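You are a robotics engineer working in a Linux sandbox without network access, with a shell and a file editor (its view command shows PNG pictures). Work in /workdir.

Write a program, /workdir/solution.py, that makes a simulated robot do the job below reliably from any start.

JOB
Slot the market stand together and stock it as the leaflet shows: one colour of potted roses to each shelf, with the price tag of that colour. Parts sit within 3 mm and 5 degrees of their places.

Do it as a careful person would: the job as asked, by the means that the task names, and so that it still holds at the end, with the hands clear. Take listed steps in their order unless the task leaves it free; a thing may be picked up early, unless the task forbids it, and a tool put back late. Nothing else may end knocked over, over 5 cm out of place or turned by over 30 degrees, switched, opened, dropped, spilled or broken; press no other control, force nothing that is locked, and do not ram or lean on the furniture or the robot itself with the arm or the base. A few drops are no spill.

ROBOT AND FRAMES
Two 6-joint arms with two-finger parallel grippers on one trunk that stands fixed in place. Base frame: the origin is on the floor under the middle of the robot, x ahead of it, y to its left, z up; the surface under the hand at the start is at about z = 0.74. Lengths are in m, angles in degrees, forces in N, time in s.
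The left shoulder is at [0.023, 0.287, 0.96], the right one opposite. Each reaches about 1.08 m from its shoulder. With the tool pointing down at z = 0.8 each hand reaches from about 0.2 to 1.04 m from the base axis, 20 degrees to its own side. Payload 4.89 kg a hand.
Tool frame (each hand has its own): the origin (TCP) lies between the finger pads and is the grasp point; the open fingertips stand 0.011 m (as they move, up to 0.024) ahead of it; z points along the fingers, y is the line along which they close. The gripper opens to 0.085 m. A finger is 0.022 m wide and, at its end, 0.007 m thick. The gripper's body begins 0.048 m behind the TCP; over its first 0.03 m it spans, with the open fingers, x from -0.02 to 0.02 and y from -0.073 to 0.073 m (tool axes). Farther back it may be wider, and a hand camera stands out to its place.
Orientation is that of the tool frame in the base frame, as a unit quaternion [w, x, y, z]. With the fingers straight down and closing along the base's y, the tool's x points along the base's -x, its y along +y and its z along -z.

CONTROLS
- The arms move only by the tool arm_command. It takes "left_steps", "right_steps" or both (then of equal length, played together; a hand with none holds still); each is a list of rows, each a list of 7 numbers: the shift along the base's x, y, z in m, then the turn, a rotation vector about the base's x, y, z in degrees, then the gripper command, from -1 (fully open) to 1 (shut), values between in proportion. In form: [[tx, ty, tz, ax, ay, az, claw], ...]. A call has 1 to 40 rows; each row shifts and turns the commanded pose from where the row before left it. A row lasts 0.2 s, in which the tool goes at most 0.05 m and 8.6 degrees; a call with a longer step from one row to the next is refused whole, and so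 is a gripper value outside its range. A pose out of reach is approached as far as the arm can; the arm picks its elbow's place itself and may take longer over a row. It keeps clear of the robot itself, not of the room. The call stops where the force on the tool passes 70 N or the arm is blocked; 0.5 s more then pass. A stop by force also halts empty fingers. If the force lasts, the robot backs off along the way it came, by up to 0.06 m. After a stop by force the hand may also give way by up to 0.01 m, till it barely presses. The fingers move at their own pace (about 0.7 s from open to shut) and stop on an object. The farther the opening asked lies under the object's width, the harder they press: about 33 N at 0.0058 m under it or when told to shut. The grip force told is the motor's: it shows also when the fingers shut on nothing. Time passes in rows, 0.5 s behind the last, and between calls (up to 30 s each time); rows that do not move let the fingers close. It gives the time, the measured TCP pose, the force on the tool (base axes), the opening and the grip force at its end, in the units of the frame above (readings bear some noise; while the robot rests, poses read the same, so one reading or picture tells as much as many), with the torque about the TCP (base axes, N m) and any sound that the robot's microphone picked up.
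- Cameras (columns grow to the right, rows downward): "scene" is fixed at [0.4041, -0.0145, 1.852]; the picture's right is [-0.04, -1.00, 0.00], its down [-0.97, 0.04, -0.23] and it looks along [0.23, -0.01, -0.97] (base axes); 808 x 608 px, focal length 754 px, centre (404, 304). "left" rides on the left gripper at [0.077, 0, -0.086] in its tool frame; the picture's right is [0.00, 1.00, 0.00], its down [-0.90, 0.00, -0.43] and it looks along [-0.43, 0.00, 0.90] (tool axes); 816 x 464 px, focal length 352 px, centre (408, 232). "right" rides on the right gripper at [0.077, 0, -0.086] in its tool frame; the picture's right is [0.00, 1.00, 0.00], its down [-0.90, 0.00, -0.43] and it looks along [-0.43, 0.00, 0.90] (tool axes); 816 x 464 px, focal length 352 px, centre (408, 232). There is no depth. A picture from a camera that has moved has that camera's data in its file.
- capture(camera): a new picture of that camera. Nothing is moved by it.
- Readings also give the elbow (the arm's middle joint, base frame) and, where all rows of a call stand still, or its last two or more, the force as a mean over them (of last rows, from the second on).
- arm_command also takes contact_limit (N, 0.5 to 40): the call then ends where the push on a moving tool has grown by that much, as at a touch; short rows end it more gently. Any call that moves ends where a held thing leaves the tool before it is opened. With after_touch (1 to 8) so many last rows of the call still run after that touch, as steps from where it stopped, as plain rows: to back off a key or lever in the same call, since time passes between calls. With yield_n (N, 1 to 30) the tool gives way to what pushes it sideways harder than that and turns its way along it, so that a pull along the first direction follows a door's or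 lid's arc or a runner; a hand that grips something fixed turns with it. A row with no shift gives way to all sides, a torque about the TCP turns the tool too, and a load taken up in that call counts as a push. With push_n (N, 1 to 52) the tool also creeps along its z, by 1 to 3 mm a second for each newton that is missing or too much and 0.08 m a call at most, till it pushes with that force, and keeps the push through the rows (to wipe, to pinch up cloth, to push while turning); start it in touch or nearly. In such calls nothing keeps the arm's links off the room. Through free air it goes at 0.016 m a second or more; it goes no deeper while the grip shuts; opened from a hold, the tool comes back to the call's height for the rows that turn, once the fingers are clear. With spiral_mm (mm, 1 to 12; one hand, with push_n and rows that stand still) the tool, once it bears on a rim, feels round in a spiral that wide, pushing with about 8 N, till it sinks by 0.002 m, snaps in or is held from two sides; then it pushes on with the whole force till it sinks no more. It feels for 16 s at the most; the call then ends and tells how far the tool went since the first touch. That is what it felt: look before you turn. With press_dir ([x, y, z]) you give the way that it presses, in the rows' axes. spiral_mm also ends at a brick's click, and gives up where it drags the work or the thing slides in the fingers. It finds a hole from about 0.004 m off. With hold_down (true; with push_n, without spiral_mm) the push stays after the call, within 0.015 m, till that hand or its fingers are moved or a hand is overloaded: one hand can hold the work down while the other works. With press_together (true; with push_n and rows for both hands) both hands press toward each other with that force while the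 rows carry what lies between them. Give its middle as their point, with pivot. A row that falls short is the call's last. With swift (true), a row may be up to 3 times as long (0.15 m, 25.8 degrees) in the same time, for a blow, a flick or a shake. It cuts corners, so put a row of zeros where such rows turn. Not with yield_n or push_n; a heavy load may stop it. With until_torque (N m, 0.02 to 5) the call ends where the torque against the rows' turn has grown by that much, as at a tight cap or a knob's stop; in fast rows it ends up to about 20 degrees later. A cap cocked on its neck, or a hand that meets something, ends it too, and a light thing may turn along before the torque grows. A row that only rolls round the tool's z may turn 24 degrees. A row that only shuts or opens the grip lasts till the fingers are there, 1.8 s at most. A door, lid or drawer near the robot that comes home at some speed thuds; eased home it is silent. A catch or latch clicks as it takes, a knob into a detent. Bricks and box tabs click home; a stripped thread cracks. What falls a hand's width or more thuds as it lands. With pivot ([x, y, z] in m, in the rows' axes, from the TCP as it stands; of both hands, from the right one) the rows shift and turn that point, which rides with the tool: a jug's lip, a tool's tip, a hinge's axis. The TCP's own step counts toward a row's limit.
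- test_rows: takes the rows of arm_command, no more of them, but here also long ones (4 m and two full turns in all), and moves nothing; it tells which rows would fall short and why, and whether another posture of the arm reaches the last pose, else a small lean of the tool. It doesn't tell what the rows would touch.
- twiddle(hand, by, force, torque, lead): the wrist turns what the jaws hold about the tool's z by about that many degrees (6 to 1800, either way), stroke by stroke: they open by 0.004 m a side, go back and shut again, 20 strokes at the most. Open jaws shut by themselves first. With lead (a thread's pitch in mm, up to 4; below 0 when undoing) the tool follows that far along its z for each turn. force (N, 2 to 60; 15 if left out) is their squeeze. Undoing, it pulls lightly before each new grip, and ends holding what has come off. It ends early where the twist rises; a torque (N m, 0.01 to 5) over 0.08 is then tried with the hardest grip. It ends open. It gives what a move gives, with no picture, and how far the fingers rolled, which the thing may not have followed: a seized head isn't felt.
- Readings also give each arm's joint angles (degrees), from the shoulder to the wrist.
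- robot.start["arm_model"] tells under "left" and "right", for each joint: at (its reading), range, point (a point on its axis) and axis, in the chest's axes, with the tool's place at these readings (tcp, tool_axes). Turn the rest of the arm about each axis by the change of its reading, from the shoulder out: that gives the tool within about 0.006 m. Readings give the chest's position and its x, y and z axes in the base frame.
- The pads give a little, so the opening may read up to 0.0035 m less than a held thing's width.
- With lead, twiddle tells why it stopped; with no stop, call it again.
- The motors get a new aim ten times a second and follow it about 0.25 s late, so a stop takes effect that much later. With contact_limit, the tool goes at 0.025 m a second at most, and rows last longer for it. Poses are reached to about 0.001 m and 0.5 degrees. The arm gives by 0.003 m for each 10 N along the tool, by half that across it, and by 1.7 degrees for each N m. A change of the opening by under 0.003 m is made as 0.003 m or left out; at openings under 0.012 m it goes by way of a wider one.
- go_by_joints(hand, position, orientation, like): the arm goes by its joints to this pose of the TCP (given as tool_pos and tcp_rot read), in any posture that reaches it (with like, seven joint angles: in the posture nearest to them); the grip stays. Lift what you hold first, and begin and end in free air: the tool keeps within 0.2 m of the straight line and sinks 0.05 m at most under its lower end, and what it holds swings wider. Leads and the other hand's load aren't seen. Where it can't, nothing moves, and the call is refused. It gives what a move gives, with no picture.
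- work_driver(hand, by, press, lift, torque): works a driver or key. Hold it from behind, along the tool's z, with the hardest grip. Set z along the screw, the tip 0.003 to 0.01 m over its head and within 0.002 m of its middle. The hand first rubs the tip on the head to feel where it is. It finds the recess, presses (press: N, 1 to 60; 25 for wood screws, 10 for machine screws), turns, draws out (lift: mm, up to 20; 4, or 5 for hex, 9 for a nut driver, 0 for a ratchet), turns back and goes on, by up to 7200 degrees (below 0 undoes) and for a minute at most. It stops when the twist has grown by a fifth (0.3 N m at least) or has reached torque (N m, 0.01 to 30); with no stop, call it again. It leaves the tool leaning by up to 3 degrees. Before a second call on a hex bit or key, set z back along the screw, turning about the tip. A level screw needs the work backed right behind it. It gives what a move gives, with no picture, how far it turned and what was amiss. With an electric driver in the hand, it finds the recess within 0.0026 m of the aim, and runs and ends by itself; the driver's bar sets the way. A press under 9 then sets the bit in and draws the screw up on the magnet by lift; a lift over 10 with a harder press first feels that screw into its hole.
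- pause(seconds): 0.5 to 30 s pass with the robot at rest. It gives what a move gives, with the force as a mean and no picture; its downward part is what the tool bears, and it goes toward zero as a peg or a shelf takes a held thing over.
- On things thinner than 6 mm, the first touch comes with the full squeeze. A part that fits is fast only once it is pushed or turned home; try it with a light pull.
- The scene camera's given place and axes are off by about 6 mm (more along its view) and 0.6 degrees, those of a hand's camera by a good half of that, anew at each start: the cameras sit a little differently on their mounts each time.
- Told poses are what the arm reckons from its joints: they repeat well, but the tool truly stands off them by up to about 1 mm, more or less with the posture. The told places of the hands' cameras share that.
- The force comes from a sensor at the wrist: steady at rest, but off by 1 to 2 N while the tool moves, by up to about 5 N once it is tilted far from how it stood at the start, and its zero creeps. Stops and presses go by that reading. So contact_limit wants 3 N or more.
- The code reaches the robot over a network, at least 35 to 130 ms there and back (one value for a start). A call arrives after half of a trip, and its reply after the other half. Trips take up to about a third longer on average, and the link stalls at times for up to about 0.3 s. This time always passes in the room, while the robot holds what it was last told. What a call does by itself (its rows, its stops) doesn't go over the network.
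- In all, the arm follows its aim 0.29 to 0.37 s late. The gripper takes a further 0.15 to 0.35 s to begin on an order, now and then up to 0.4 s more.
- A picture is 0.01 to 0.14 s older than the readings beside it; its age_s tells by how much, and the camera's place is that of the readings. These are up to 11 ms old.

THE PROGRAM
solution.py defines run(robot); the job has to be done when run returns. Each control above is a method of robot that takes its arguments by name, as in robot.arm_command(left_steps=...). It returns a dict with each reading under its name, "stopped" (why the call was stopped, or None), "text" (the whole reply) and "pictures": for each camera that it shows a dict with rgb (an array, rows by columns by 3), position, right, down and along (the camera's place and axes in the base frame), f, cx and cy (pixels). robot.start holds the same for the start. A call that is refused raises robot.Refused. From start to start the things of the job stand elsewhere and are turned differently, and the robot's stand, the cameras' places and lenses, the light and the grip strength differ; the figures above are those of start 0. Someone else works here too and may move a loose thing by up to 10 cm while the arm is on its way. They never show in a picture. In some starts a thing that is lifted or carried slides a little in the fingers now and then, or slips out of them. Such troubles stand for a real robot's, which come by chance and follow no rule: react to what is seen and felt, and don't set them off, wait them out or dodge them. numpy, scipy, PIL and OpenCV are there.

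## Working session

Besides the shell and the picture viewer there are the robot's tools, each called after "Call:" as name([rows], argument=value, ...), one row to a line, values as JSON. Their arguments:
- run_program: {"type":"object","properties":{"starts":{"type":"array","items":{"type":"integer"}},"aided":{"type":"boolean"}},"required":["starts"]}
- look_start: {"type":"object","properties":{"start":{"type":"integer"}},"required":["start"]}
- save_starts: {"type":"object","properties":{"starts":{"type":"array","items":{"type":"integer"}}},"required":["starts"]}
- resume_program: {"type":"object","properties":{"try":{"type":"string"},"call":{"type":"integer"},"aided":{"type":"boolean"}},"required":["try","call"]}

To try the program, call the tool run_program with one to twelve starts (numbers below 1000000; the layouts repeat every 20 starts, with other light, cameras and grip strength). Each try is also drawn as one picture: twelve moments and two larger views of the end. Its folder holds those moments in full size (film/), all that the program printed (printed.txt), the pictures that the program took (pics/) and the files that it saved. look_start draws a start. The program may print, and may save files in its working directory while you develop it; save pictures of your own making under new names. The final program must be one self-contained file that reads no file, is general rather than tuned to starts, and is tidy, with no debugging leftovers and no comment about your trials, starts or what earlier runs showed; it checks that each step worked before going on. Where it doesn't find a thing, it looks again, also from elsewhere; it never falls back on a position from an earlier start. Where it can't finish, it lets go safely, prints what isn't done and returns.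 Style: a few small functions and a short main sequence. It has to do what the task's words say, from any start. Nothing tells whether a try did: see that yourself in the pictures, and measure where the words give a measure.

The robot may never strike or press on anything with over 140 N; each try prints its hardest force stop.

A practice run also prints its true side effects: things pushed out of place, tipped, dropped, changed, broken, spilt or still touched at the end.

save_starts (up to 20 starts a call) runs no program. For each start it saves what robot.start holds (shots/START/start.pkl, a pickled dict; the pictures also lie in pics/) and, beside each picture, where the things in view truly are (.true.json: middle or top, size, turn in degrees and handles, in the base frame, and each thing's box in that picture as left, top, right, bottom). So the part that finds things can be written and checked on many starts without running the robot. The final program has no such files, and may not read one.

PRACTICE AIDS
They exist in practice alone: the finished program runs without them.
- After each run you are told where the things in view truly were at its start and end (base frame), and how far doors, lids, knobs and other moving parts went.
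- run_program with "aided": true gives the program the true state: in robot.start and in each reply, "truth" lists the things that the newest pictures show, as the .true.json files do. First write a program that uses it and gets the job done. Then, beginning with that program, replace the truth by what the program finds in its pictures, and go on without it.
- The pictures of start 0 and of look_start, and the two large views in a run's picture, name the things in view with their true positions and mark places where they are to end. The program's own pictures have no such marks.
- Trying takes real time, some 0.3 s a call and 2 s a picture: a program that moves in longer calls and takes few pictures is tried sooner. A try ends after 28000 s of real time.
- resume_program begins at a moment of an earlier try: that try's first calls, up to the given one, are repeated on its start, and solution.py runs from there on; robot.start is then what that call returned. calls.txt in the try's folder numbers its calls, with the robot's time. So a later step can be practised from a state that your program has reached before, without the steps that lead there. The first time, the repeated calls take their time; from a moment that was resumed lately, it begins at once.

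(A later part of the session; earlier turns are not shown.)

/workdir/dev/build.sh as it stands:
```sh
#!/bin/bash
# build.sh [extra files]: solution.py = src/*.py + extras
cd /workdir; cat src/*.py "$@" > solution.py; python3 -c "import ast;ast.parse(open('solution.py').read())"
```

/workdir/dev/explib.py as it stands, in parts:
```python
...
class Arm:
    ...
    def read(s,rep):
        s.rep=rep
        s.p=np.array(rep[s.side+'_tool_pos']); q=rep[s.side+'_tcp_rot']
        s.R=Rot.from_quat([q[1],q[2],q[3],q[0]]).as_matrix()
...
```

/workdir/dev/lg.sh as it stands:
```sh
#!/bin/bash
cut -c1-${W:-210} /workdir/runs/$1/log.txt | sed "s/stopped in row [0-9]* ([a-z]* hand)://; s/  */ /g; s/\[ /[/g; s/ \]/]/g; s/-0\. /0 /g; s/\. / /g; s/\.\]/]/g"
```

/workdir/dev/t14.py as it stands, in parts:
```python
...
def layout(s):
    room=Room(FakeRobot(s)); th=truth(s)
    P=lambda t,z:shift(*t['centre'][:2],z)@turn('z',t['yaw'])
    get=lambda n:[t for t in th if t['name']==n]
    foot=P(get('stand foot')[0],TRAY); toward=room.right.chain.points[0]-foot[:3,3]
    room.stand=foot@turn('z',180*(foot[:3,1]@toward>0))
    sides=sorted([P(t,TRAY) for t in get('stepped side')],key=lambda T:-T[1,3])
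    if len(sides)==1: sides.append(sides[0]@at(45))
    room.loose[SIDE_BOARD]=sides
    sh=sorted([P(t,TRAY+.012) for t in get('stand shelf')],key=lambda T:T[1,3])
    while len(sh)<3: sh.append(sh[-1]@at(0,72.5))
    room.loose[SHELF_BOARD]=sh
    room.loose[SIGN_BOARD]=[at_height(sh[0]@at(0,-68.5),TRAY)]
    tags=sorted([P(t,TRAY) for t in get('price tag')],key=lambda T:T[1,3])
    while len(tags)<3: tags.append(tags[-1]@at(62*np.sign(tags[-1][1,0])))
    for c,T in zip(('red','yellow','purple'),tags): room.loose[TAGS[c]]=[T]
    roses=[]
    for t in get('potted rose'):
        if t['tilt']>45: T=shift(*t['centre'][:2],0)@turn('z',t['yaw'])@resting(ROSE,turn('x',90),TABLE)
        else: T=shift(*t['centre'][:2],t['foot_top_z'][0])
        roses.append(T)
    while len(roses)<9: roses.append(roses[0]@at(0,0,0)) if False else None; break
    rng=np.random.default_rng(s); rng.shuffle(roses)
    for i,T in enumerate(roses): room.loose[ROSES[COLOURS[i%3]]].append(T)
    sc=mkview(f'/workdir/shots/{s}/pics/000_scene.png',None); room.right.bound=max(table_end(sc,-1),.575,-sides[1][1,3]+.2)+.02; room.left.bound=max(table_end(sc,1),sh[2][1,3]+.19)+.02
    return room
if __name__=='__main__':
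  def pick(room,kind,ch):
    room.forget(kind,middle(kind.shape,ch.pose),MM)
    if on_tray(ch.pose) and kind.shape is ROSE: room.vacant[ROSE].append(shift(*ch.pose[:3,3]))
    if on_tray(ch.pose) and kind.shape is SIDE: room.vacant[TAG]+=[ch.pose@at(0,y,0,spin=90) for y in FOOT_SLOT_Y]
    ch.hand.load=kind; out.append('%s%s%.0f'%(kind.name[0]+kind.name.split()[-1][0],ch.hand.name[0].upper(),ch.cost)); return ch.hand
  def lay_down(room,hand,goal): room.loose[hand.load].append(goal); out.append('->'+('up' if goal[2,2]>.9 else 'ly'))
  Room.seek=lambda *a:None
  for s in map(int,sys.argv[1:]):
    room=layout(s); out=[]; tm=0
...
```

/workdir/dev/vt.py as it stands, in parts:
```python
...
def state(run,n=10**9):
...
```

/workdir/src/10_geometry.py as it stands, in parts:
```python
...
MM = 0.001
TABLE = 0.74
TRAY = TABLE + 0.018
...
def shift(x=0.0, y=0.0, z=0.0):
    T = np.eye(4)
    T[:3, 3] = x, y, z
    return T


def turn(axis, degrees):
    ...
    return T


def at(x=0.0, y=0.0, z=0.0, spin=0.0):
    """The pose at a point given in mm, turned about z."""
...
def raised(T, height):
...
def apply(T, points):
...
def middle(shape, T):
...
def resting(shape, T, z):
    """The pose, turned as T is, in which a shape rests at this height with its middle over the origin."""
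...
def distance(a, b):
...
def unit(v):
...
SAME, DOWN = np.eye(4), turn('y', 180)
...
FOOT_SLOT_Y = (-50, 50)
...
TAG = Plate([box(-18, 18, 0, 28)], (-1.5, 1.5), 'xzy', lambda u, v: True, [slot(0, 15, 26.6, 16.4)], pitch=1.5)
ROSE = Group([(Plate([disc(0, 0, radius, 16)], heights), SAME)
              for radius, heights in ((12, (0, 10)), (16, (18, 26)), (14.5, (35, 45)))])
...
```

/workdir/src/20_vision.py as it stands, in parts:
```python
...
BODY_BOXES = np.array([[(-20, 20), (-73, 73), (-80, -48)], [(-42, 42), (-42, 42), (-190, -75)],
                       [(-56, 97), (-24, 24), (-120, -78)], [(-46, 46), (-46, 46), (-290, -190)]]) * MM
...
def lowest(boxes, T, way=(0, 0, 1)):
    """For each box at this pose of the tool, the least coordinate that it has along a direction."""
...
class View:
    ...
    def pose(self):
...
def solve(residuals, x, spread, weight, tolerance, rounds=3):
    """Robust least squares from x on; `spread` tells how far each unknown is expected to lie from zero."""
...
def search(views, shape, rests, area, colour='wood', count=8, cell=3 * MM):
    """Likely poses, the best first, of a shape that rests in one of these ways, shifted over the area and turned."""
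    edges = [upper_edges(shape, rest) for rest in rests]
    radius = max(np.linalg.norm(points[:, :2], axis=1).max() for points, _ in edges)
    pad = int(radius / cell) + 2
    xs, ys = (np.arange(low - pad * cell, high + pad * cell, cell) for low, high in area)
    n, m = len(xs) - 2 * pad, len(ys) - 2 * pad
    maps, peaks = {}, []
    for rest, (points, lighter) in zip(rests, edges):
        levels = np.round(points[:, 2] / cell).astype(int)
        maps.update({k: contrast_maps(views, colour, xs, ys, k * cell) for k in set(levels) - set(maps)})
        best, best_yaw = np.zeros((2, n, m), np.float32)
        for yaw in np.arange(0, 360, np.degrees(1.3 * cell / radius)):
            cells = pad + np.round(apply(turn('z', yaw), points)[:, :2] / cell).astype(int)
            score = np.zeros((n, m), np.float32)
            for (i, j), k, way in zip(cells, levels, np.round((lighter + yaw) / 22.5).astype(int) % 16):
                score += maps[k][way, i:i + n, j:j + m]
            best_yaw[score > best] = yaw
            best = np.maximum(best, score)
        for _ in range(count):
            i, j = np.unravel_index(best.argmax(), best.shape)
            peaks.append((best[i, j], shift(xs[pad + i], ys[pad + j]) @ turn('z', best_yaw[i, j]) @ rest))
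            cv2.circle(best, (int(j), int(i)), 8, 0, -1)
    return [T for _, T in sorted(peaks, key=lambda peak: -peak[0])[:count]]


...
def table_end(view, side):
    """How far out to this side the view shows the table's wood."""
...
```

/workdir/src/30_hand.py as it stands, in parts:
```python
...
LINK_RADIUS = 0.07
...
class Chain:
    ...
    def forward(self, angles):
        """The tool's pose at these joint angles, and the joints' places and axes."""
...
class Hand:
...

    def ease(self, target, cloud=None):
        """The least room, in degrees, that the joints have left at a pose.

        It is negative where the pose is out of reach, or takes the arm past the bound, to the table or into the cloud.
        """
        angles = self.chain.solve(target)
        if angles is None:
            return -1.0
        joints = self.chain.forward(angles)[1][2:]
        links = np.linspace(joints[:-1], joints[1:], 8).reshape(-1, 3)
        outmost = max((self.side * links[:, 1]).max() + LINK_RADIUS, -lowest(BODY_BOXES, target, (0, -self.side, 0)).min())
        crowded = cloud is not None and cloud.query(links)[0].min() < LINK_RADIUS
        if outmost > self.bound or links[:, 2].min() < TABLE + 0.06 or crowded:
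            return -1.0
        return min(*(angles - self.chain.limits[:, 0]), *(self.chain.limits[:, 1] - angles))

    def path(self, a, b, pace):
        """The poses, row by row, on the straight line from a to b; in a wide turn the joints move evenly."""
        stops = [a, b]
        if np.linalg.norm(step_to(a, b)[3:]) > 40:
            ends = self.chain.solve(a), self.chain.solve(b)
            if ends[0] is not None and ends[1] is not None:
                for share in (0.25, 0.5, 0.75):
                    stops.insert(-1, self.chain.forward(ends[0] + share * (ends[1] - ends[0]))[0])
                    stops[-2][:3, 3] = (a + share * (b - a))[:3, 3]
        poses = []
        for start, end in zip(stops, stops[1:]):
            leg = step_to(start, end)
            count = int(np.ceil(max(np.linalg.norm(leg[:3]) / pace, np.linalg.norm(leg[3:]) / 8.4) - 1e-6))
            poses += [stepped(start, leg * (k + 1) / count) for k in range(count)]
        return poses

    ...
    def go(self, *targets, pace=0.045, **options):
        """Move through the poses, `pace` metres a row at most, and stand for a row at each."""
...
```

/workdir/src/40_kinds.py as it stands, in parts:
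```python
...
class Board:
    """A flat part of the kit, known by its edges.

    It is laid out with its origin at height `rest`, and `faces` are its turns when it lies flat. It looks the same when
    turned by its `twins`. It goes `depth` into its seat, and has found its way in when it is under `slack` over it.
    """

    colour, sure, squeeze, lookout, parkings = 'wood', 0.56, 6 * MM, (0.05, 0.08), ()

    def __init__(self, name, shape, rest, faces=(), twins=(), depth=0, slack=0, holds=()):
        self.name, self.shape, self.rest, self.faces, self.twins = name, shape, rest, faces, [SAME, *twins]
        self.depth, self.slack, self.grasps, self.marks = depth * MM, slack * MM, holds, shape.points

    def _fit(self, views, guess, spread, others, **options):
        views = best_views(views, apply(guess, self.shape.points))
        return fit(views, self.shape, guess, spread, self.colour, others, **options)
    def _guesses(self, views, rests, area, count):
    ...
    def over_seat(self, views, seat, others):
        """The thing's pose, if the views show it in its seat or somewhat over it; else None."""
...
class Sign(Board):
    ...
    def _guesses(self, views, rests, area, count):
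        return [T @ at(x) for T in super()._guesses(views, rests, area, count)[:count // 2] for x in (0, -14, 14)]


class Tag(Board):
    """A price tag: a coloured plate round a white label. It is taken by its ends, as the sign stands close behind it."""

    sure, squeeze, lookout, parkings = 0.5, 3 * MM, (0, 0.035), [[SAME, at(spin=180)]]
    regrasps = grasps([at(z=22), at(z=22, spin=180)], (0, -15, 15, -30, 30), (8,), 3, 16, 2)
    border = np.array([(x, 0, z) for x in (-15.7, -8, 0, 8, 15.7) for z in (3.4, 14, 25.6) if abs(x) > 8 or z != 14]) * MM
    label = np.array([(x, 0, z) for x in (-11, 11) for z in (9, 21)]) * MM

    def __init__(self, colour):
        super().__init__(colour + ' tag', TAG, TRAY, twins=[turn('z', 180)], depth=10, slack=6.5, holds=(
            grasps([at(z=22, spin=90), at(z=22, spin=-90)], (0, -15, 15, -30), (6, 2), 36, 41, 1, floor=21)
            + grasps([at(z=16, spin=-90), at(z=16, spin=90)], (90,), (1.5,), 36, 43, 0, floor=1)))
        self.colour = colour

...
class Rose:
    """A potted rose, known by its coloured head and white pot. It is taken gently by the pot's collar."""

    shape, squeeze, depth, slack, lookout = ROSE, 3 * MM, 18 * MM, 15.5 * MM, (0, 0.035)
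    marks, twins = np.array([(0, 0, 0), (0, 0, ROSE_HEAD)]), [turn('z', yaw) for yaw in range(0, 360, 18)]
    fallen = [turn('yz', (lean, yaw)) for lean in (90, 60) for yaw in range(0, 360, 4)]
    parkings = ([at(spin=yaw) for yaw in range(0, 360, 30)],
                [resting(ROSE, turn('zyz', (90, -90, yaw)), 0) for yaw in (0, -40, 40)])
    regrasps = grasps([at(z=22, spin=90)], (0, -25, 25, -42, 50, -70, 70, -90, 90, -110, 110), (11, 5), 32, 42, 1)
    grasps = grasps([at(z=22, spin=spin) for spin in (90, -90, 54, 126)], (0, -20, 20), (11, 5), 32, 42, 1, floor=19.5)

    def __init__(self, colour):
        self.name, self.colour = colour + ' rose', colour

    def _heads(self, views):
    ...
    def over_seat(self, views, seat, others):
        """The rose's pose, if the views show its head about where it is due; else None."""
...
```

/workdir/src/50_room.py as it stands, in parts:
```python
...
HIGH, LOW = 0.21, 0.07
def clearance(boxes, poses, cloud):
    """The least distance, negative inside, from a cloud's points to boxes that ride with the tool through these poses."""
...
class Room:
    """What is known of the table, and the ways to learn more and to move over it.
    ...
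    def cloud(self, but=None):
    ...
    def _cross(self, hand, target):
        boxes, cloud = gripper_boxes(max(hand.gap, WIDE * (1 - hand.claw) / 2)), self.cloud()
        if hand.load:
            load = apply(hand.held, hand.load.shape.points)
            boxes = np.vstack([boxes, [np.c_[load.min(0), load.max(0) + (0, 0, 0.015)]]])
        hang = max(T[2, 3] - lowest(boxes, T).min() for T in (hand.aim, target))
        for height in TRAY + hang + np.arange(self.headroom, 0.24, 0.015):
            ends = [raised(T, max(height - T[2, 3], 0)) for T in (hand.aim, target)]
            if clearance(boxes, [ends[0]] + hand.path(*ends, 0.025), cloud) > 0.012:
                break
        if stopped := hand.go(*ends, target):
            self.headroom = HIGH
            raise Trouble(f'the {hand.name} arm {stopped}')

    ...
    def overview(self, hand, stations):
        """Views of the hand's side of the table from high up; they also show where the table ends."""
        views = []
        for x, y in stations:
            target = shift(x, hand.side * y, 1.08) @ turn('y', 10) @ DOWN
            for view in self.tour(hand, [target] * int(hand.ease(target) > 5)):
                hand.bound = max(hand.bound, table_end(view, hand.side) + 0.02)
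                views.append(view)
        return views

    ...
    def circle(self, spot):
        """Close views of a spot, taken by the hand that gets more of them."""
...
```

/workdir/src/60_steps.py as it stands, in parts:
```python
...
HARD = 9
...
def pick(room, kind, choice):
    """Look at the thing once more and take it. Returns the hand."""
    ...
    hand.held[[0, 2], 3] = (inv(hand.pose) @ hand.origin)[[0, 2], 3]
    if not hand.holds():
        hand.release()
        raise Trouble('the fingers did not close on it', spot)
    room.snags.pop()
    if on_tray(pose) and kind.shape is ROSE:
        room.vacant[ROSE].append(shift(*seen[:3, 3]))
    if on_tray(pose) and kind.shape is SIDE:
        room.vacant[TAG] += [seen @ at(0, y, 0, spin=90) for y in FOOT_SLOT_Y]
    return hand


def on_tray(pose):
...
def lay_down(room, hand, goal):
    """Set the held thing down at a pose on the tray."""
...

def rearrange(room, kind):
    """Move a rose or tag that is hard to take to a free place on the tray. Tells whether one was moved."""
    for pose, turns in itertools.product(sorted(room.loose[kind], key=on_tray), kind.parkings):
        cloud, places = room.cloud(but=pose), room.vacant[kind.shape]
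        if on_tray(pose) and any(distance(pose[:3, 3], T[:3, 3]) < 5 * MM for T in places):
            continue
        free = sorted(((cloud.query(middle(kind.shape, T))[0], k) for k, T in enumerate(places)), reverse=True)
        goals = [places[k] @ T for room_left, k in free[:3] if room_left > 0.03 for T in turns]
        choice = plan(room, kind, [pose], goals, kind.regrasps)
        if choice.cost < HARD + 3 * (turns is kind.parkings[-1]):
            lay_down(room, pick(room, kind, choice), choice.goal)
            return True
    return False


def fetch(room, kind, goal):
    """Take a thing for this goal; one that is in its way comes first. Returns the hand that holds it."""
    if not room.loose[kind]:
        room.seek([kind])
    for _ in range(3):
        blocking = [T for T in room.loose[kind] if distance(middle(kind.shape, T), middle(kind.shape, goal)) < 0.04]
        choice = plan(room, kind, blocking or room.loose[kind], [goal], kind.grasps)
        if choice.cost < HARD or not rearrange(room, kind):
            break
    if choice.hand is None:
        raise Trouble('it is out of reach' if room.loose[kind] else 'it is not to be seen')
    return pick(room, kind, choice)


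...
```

View /workdir/dev/v.png

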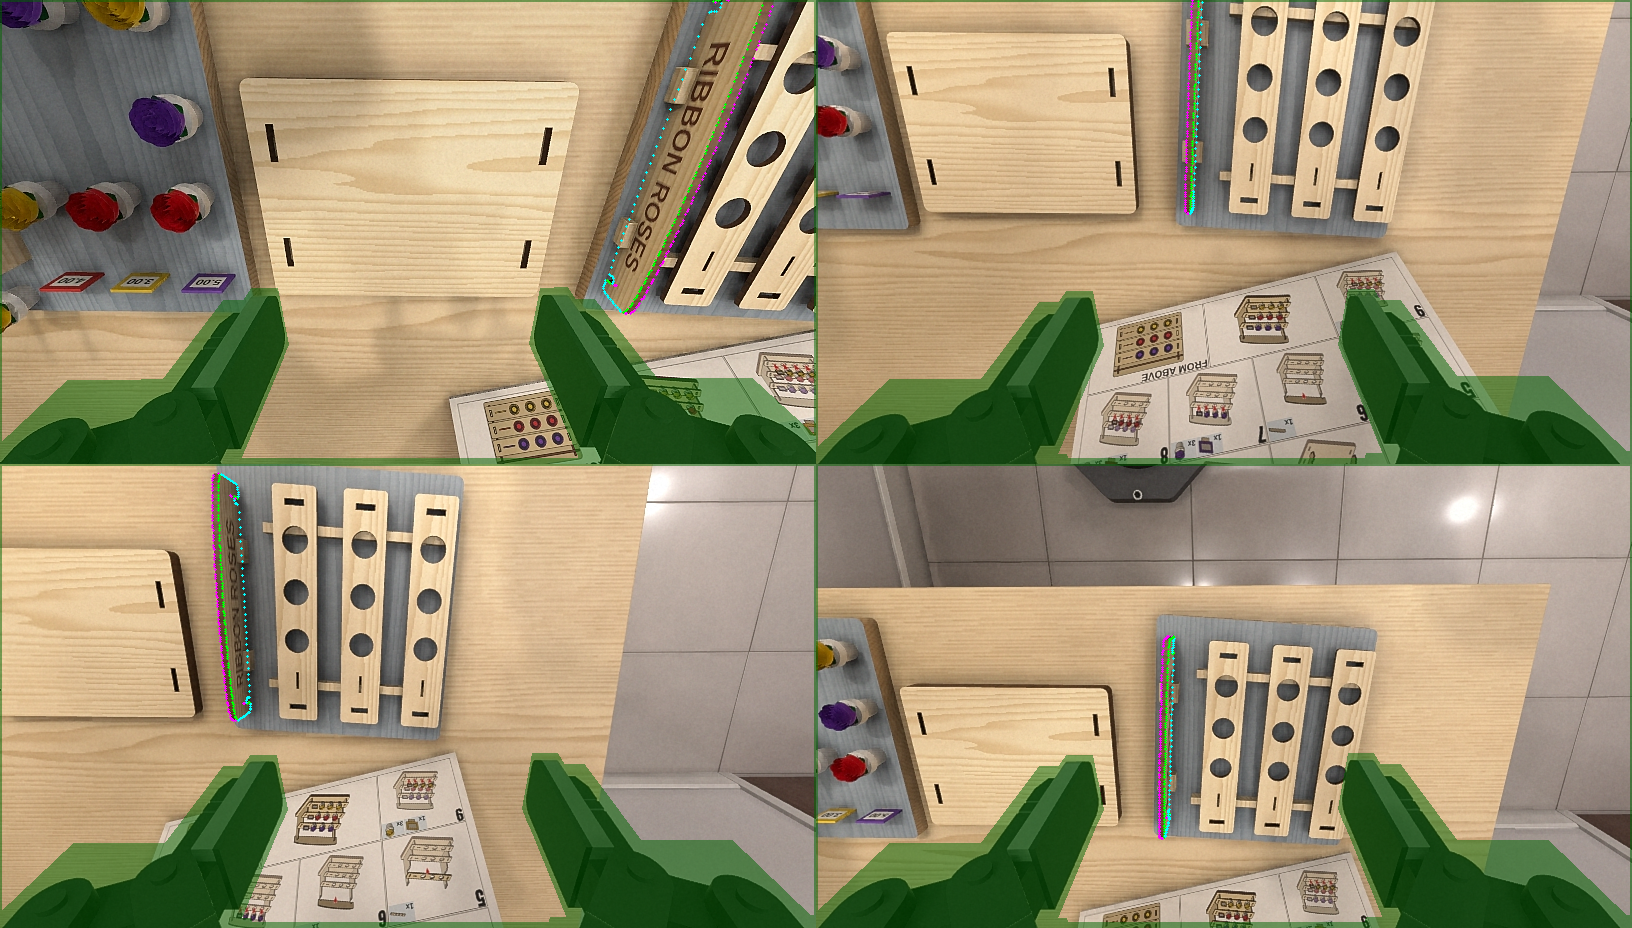

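```bash
cd /workdir; python3 - <<'E'
def sub(p,a,b,n=1):
    s=open(p).read(); assert s.count(a)>=1,(p,a); open(p,'w').write(s.replace(a,b))
V='src/20_vision.py'; H='src/30_hand.py'; K='src/40_kinds.py'; R='src/50_room.py'; S='src/60_steps.py'
sub(V,"""            cv2.circle(best, (int(j), int(i)), 8, 0, -1)
""","""            for u, v in [(0, 0), *np.round(apply(turn('z', best_yaw[i, j]), points)[:, :2] / cell)]:
                cv2.circle(best, (int(j + v), int(i + u)), 5, 0, -1)
""")
sub(K,"for T in super()._guesses(views, rests, area, count)[:count // 2] for x","for T in super()._guesses(views, rests, area, count) for x")
sub(R,"table_end(view, hand.side) + 0.02","table_end(view, hand.side) + 0.005")
sub(H,"""        It is negative where the pose is out of reach, or takes the arm past the bound, to the table or into the cloud.
""","""        It is negative where the pose is out of reach, or takes the arm past the bound, to the table, to the trunk,
        to where the other hand is parked or into the cloud.
""")
sub(H,"""        if outmost > self.bound or links[:, 2].min() < TABLE + 0.06 or crowded:
""","""        inboard = any(((links[:, 0] < x) & (self.side * links[:, 1] < y)).any() for x, y in ((0.24, 0.2), (0.54, -0.15)))
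        if outmost > self.bound or links[:, 2].min() < TABLE + 0.06 or inboard or crowded:
""")
s=open(R).read()
a=s.index("        for height in TRAY + hang"); b=s.index("            self.headroom = HIGH")
s=s[:a]+'''        for inward in (0, 0.04, 0.08, 0.12, 0):
            for height in TRAY + hang + np.arange(self.headroom, 0.24, 0.015):
                ends = [raised(T, max(height - T[2, 3], 0)) for T in (hand.aim, target)]
                way = [ends[0], *(shift(y=-hand.side * inward) @ T for T in ends), ends[1]]
                poses = [ends[0]] + [T for leg in zip(way, way[1:]) for T in hand.path(*leg, 0.025)]
                if clearance(boxes, poses, cloud) > 0.012:
                    break
            if all(hand.outmost(T) < max(hand.bound, *map(hand.outmost, ends)) + MM for T in poses[::2]):
                break
        if stopped := hand.go(*way, target):
'''+s[b:]
open(R,'w').write(s)
s=open(H).read()
a=s.index("    def ease("); b=s.index("    def path(")
s=s[:a]+'''    def _links(self, angles):
        joints = self.chain.forward(angles)[1][2:]
        return np.linspace(joints[:-1], joints[1:], 8).reshape(-1, 3)

    def outmost(self, target):
        """How far out to its side the arm comes at a pose."""
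        angles = self.chain.solve(target)
        arm = 0 if angles is None else (self.side * self._links(angles)[:, 1]).max() + LINK_RADIUS
        return max(arm, -lowest(BODY_BOXES, target, (0, -self.side, 0)).min())

    def ease(self, target, cloud=None):
        """The least room, in degrees, that the joints have left at a pose.

        It is negative where the pose is out of reach, or takes the arm past the bound, to the table, to the trunk,
        to where the other hand is parked or into the cloud.
        """
        angles = self.chain.solve(target)
        if angles is None:
            return -1.0
        links = self._links(angles)
        inboard = any(((links[:, 0] < x) & (self.side * links[:, 1] < y)).any() for x, y in ((0.24, 0.2), (0.54, -0.15)))
        crowded = cloud is not None and cloud.query(links)[0].min() < LINK_RADIUS
        if inboard or crowded or links[:, 2].min() < TABLE + 0.06 or self.outmost(target) > self.bound:
            return -1.0
        return min(*(angles - self.chain.limits[:, 0]), *(self.chain.limits[:, 1] - angles))

'''+s[b:]
open(H,'w').write(s)
sub('dev/t14.py',"-sides[1][1,3]+.2)+.02","-sides[1][1,3]+.22)+.005")
sub('dev/t14.py',"sh[2][1,3]+.19)+.02","sh[2][1,3]+.21)+.005")
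E
export OMP_NUM_THREADS=1; (python3 dev/t14.py 0 1 2 3 4 5 6 7 8 9; python3 dev/t12.py 015_start5 014_start0 014_start2 014_start3| grep LACKS | sed 's/^\([0-9]*s\).*sign/\1 sign/; s/.purple rose.*LACKS/LACKS/') > /tmp/a.txt 2>&1 & (python3 dev/t14.py 10 11 12 13 14 15 16 17 18 19;  python3 dev/t12.py 014_start8 014_start13 014_start15| grep LACKS | sed 's/^\([0-9]*s\).*sign/\1 sign/; s/.purple rose.*LACKS/LACKS/') > /tmp/b.txt 2>&1; wait; cat /tmp/a.txt /tmp/b.txt | sed 's/yellow rose: seen//'; grep -h "^calib\|bound" runs/014*/log.txt | head -3;  python3 - <<'E'
exec(open('/workdir/dev/vt.py').read())
for s in (0,2,3,8,13,15): st=state(f'014_start{s}'); print(s,[round(h[2],3) for h in st['hands']],end='; ')
E
```

```text
0 yaw -77 ssR0 ssR0 ssL0 ssL0 ssL0 ssL0 prR0 prR1 prR1 ptR3 rrR0 rrR1 rrR1 rtR3 yrR0 yrR1  ytR3 maxT 1.4
1 yaw 8 ssR1 ssR3 ssL0 ssL0 ssL0 ssL0 prR0 prR1 prR2 ptR5 rrR0 rrR1 rrR1 rtR5 yrR0 yrR1  ytR4 maxT 2.2
2 yaw -11 ssR0 ssR1 ssL0 ssL0 ssL0 ssL0 prR0 prR1 prR2 ptR4 rrR0 rrR1 rrR3 ->up rrR1 rtR3 yrR0 yrR1  ytR3 maxT 1.7
3 yaw -82 ssR0 ssR0 ssL0 ssL0 ssL1 ssL1 prR0 prR1 prR1 ptR3 rrR0 rrR1 rrR1 rtR3 yrR0 yrR1  ytR3 maxT 1.2
4 yaw 5 ssR1 ssR1 ssL0 ssL0 ssL0 ssL0 prR0 prR1 prR6 ->ly prR5 ->up prR1 ptR3 rrR0 rrR1 rrR1 rtR3 yrR0 yrR1  ytR3 maxT 5.6
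5 yaw -91 ssR0 ssR0 ssL0 ssL0 ssL0 ssL0 prR0 prR1 prR1 ptR1 ->up ptR3 rrR0 rrR1 rrR1 rtR3 yrR0 yrR1  ytR3 maxT 1.3
6 yaw -84 ssR0 ssR0 ssL0 ssL0 ssL0 ssL0 prR0 prR1 prR1 ptR3 rrR0 rrR1 rrR1 rtR3 yrR0 yrR1  ytR3 maxT 1.2
7 yaw -84 ssR0 ssR0 ssL0 ssL0 ssL0 ssL0 prR0 prR1 prR1 ptR3 rrR0 rrR1 rrR1 rtR3 yrR0 yrR1  ytR3 maxT 1.3
8 yaw -0 ssR0 ssR1 ssL0 ssL0 ssL0 ssL0 prR0 prR1 prR1 ptR4 rrR0 rrR1 rrR1 rtR3 yrR0 yrR1  ytR3 maxT 1.5
9 yaw -85 ssR0 ssR0 ssL0 ssL0 ssL0 ssL1 prR0 prR1 prR1 ptR3 rrR0 rrR1 rrR1 rtR3 yrR0 yrR1  ytR3 maxT 1.3
12s sign': [[667, 170, 176]], LACKS ['purple rose', 'red rose', 'yellow rose']
12s sign': [[674, 194, -176]], LACKS []
12s sign': [[684, 264, 2]], LACKS ['yellow rose']
13s sign': [[730, 114, -178]], LACKS []
10 yaw -88 ssR1 ssR0 ssL0 ssL0 ssL0 ssL0 prR1 prR1 prR1 ptR3 rrR0 rrR1 rrR1 rtR3 yrR0 yrR1  ytR3 maxT 2.3
11 yaw -92 ssR0 ssR0 ssL1 ssL1 ssL3 ssL3 prR0 prR1 prR4 ->ly prR6 ->up prR1 ptR8 rrR0 rrR1 rrR1 rtR3 yrR0 yrR1  ytR3 maxT 6.4
12 yaw -91 ssR1 ssR0 ssL0 ssL0 ssL1 ssL2 prR1 prR1 prR1 ptR3 rrR0 rrR1 rrR1 rtR3 yrR0 yrR1  ytR3 maxT 2.8
13 yaw -90 ssR0 ssR0 ssL1 ssL1 ssL1 ssL1 prR0 prR1 prR7 ->up prR1 ptR1 ->up ptR3 rrR0 rrR1 rrR1 rtR3 yrR0 yrR1  ytR3 maxT 2.3
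14 yaw -90 ssR0 ssR0 ssL1 ssL1 ssL1 ssL1 prR0 prR1 prR1 ptR1 ->up ptR3 rrR0 rrR1 rrR1 rtR3 yrR0 yrR1  ytR3 maxT 1.3
15 yaw -92 ssR0 ssR0 ssL1 ssL1 ssL1 ssL1 prR0 prR1 prR1 ptR6 rrR0 rrR1 rrR6 ->ly rrR4 ->ly rrR4 ->ly red rose:reach rtR3 yrR0 yrR1  ytR3 maxT 11.0
16 yaw -99 ssR0 ssR0 ssL1 ssL1 ssL1 ssL2 prR0 prR1 prR1 ptR6 rrR0 rrR1 rrR1 rtR3 yrR0 yrR1  ytR3 maxT 1.0
17 yaw -87 ssR0 ssR0 ssL0 ssL0 ssL0 ssL0 prR0 prR1 prR1 ptR3 rrR0 rrR1 rrR1 rtR3 yrR0 yrR3 ->up yrR1  ytR3 maxT 1.5
18 yaw -90 ssR0 ssR0 ssL0 ssL1 ssL2 ssL2 prR0 prR1 prR1 ptR1 ->up ptR3 rrR0 rrR1 rrR4 ->ly rrR3 ->up rrR1 rtR3 yrR0 yrR1  ytR3 maxT 4.7
19 yaw -90 ssR0 ssR0 ssL1 ssL1 ssL1 ssL1 prR0 prR1 prR2 ptR3 rrR0 rrR1 rrR1 rtR3 yrR0 yrR1  ytR3 maxT 2.2
12s sign': [[678, 234, 1]], LACKS []
12s sign': [[685, 62, -174]], LACKS ['purple rose', 'red rose', 'yellow rose']
12s sign': [[687, 167, 8]], LACKS ['yellow rose']
0 [np.float64(0.645), np.float64(0.695)]; 2 [np.float64(0.75), np.float64(0.6)]; 3 [np.float64(0.595), np.float64(0.75)]; 8 [np.float64(0.69), np.float64(0.645)]; 13 [np.float64(0.545), np.float64(0.81)]; 15 [np.float64(0.645), np.float64(0.7)]; 
```

```bash
cd /workdir; cat > /tmp/q.py <<'E'
src=open('/workdir/dev/t14.py').read().replace("if __name__=='__main__':","if 1:").replace("map(int,sys.argv[1:])","[15]")
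src=src.replace("  Room.seek=","""  _plan=plan
  def plan(room,kind,poses,goals,gr):
    r=_plan(room,kind,poses,goals,gr)
    if gr is getattr(kind,'regrasps',0) and kind.shape is ROSE: print('from',(middle(ROSE,poses[0])*1e3).round(),poses[0][:3,2].round(1),'goals',sorted({tuple((middle(ROSE,g)[:2]*1e3).round()) for g in goals}),goals[0][2,2].round(),'cost %.1f'%r.cost,*(() if r.hand is None else ((middle(ROSE,r.goal)*1e3).round(),r.goal[:3,2].round(1))))
    return r
  Room.seek=""")
exec(src)
E
python3 /tmp/q.py | sed 's/np.float64//g'
```

```text
from [ 894. -556.  756.] [-0.1 -1.   0. ] goals [((653.0), (-302.0)), ((731.0), (-284.0)), ((739.0), (-333.0))] 1.0 cost inf
from [ 894. -556.  756.] [-0.1 -1.   0. ] goals [((653.0), (-302.0)), ((731.0), (-284.0)), ((739.0), (-333.0))] 0.0 cost 5.6 [ 653. -302.  774.] [-0.8 -0.6  0. ]
from [ 653. -302.  774.] [-0.8 -0.6  0. ] goals [((653.0), (-302.0)), ((731.0), (-284.0)), ((739.0), (-333.0))] 1.0 cost 17.4 [ 739. -333.  780.] [0. 0. 1.]
from [ 653. -302.  774.] [-0.8 -0.6  0. ] goals [((653.0), (-302.0)), ((731.0), (-284.0)), ((739.0), (-333.0))] 0.0 cost 3.6 [ 653. -302.  774.] [-0.8 -0.6  0. ]
from [ 653. -302.  774.] [-0.8 -0.6  0. ] goals [((653.0), (-302.0)), ((731.0), (-284.0)), ((739.0), (-333.0))] 1.0 cost 17.4 [ 739. -333.  780.] [0. 0. 1.]
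from [ 653. -302.  774.] [-0.8 -0.6  0. ] goals [((653.0), (-302.0)), ((731.0), (-284.0)), ((739.0), (-333.0))] 0.0 cost 3.6 [ 653. -302.  774.] [-0.8 -0.6  0. ]
15 yaw -92 ssR0 ssR0 ssL1 ssL1 ssL1 ssL1 prR0 prR1 prR1 ptR6 rrR0 rrR1 rrR6 ->ly rrR4 ->ly rrR4 ->ly red rose:reach rtR3 yrR0 yrR1 yellow rose: seen ytR3 maxT 12.1
```

```bash
cd /workdir; python3 - <<'E'
def sub(p,a,b,n=1):
    s=open(p).read(); assert s.count(a)>=1,(p,a); open(p,'w').write(s.replace(a,b))
V='src/20_vision.py'; H='src/30_hand.py'; K='src/40_kinds.py'; R='src/50_room.py'; S='src/60_steps.py'
sub(K,"colour, sure, squeeze, lookout, parkings = 'wood', 0.56, 6 * MM, (0.05, 0.08), ()","colour, sure, squeeze, lookout = 'wood', 0.56, 6 * MM, (0.05, 0.08)")
sub(K,"sure, squeeze, lookout, parkings = 0.5, 3 * MM, (0, 0.035), [[SAME, at(spin=180)]]","sure, squeeze, lookout, lying = 0.5, 3 * MM, (0, 0.035), []")
s=open(K).read()
a=s.index("    parkings = ([at("); b=s.index("    def __init__(self, colour):\n        self.name, self.colour")
s=s[:a]+'''    lying = [resting(ROSE, turn('zyz', (90, -90, yaw)), 0) for yaw in (0, -40, 40, -80, 80)]
    regrasps = grasps([at(z=22, spin=90)], (0, -25, 25, -42, 50, -70, 70, -90, 90, -110, 110), (11, 5), 32, 42, 1)
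    grasps = (grasps([at(z=22, spin=spin) for spin in (90, -90, 54, 126)], (0, -20, 20), (11, 5), 32, 42, 1, floor=19.5)
              + grasps([at(z=22, spin=spin) for spin in (90, -90)], (-42, 50), (5,), 32, 42, 1, floor=19.5))

'''+s[b:]
open(K,'w').write(s)
sub(S,"""        room.vacant[TAG] += [seen @ at(0, y, 0, spin=90) for y in FOOT_SLOT_Y]
""","""        room.vacant[TAG] += [seen @ at(0, y, 0, spin=90) for y in FOOT_SLOT_Y]
        room.vacant[ROSE].append(shift(*seen[:3, 3] + 0.022 * unit(room.stand[:3, 3] - seen[:3, 3])))
""")
s=open(S).read()
a=s.index("def rearrange"); b=s.index("def fetch")
s=s[:a]+'''def rearrange(room, kind):
    """Move a rose or tag that is hard to take to a free place: upright, or else lying handily. Tells whether it did."""
    places = room.vacant.get(kind.shape, [])
    for pose in sorted(room.loose[kind], key=on_tray):
        cloud = room.cloud(but=pose)
        gaps = [cloud.query(middle(kind.shape, T))[0] for T in places]
        free = [places[k] for k in np.argsort(gaps)[-4:] if gaps[k] > 0.03]
        if not free or on_tray(pose) and any(distance(pose[:3, 3], T[:3, 3]) < 5 * MM for T in places):
            continue
        upright = [T @ twin for T in free for twin in kind.twins]
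        choice = plan(room, kind, [pose], upright, kind.regrasps)
        if choice.cost > HARD:
            lying = (T @ rest for rest in kind.lying for T in free)
            handy = (T for T in lying if plan(room, kind, [T], upright, kind.regrasps).cost < HARD - 2)
            choice = min(choice, plan(room, kind, [pose], list(itertools.islice(handy, 4)), kind.regrasps), key=lambda c: c.cost)
        if choice.cost < HARD + 3:
            lay_down(room, pick(room, kind, choice), choice.goal)
            return True
    return False


'''+s[b:]
open(S,'w').write(s)
sub('dev/t14.py',"for y in FOOT_SLOT_Y]","for y in FOOT_SLOT_Y]; room.vacant[ROSE].append(shift(*ch.pose[:3, 3] + 0.022 * unit(room.stand[:3, 3] - ch.pose[:3, 3])))")
sub('dev/t14.py',"ch.hand.name[0].upper(),ch.cost))","ch.hand.name[0].upper(),ch.cost)+('*' if ch.pose[2,2]<.9 else ''))")
E
export OMP_NUM_THREADS=1; (python3 dev/t14.py 2 4 11 5) > /tmp/a.txt 2>&1 & (python3 dev/t14.py 13 15 17 18) > /tmp/b.txt 2>&1; wait; cat /tmp/a.txt /tmp/b.txt | sed 's/yellow rose: seen//'
```

```text
2 yaw -11 ssR0 ssR1 ssL0 ssL0 ssL0 ssL0 prR0 prR1 prR2 ptR4 rrR0 rrR1 rrR3* rtR3 yrR0 yrR1  ytR3 maxT 0.8
4 yaw 5 ssR1 ssR1 ssL0 ssL0 ssL0 ssL0 prR0 prR1 prR8* ->up prR1 ptR3 rrR0 rrR1 rrR1 rtR3 yrR0 yrR1  ytR3 maxT 3.6
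11 yaw -92 ssR0 ssR0 ssL1 ssL1 ssL3 ssL3 prR0 prR1 prR4* ->ly prR6* ->up prR1 ptR8 rrR0 rrR1 rrR1 rtR3 yrR0 yrR1  ytR3 maxT 35.1
5 yaw -91 ssR0 ssR0 ssL0 ssL0 ssL0 ssL0 prR0 prR1 prR1 ptR1 ->up ptR3 rrR0 rrR1 rrR1 rtR3 yrR0 yrR1  ytR3 maxT 1.4
13 yaw -90 ssR0 ssR0 ssL1 ssL1 ssL1 ssL1 prR0 prR1 prR7* ->up prR1 ptR1 ->up ptR3 rrR0 rrR1 rrR1 rtR3 yrR0 yrR1  ytR3 maxT 4.7
15 yaw -92 ssR0 ssR0 ssL1 ssL1 ssL1 ssL1 prR0 prR1 prR1 ptR6 rrR0 rrR1 rrR8* ->ly rrR5* rtR3 yrR0 yrR1  ytR3 maxT 11.8
17 yaw -87 ssR0 ssR0 ssL0 ssL0 ssL0 ssL0 prR0 prR1 prR1 ptR3 rrR0 rrR1 rrR1 rtR3 yrR0 yrR3*  ytR3 maxT 1.6
18 yaw -90 ssR0 ssR0 ssL0 ssL1 ssL2 ssL2 prR0 prR1 prR1 ptR1 ->up ptR3 rrR0 rrR1 rrR5* ->ly rrR6* rtR3 yrR0 yrR1  ytR3 maxT 25.5
```

```bash
cd /workdir; dev/build.sh dev/trace.py; cat > dev/sum.sh <<'E'
#!/bin/bash
# sum.sh RUNPREFIX: troubles, pecks, misses per start
for d in /workdir/runs/$1_start*; do r=$(basename $d); echo "== $r $(tail -1 $d/log.txt | cut -c1-30) pecks: $(grep -a inserted $d/log.txt | awk '{for(i=1;i<=NF;i++) if($i=="calls" && $(i+1)>2) printf "%s:%s ", $(i-1), $(i+1)}') maxmiss: $(grep -ao 'miss [0-9.]*' $d/log.txt | sort -k2 -n | tail -2 | tr -d 'mis\n')"
W=170 /workdir/dev/lg.sh $r | grep -aE "TROUBLE|LAYDOWN|leant|thud|Error|FORCED|stray|plan [0-9]{2}\.|over_seat.*None"; done
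E
chmod +x dev/sum.sh
```

```text
(no output)
```

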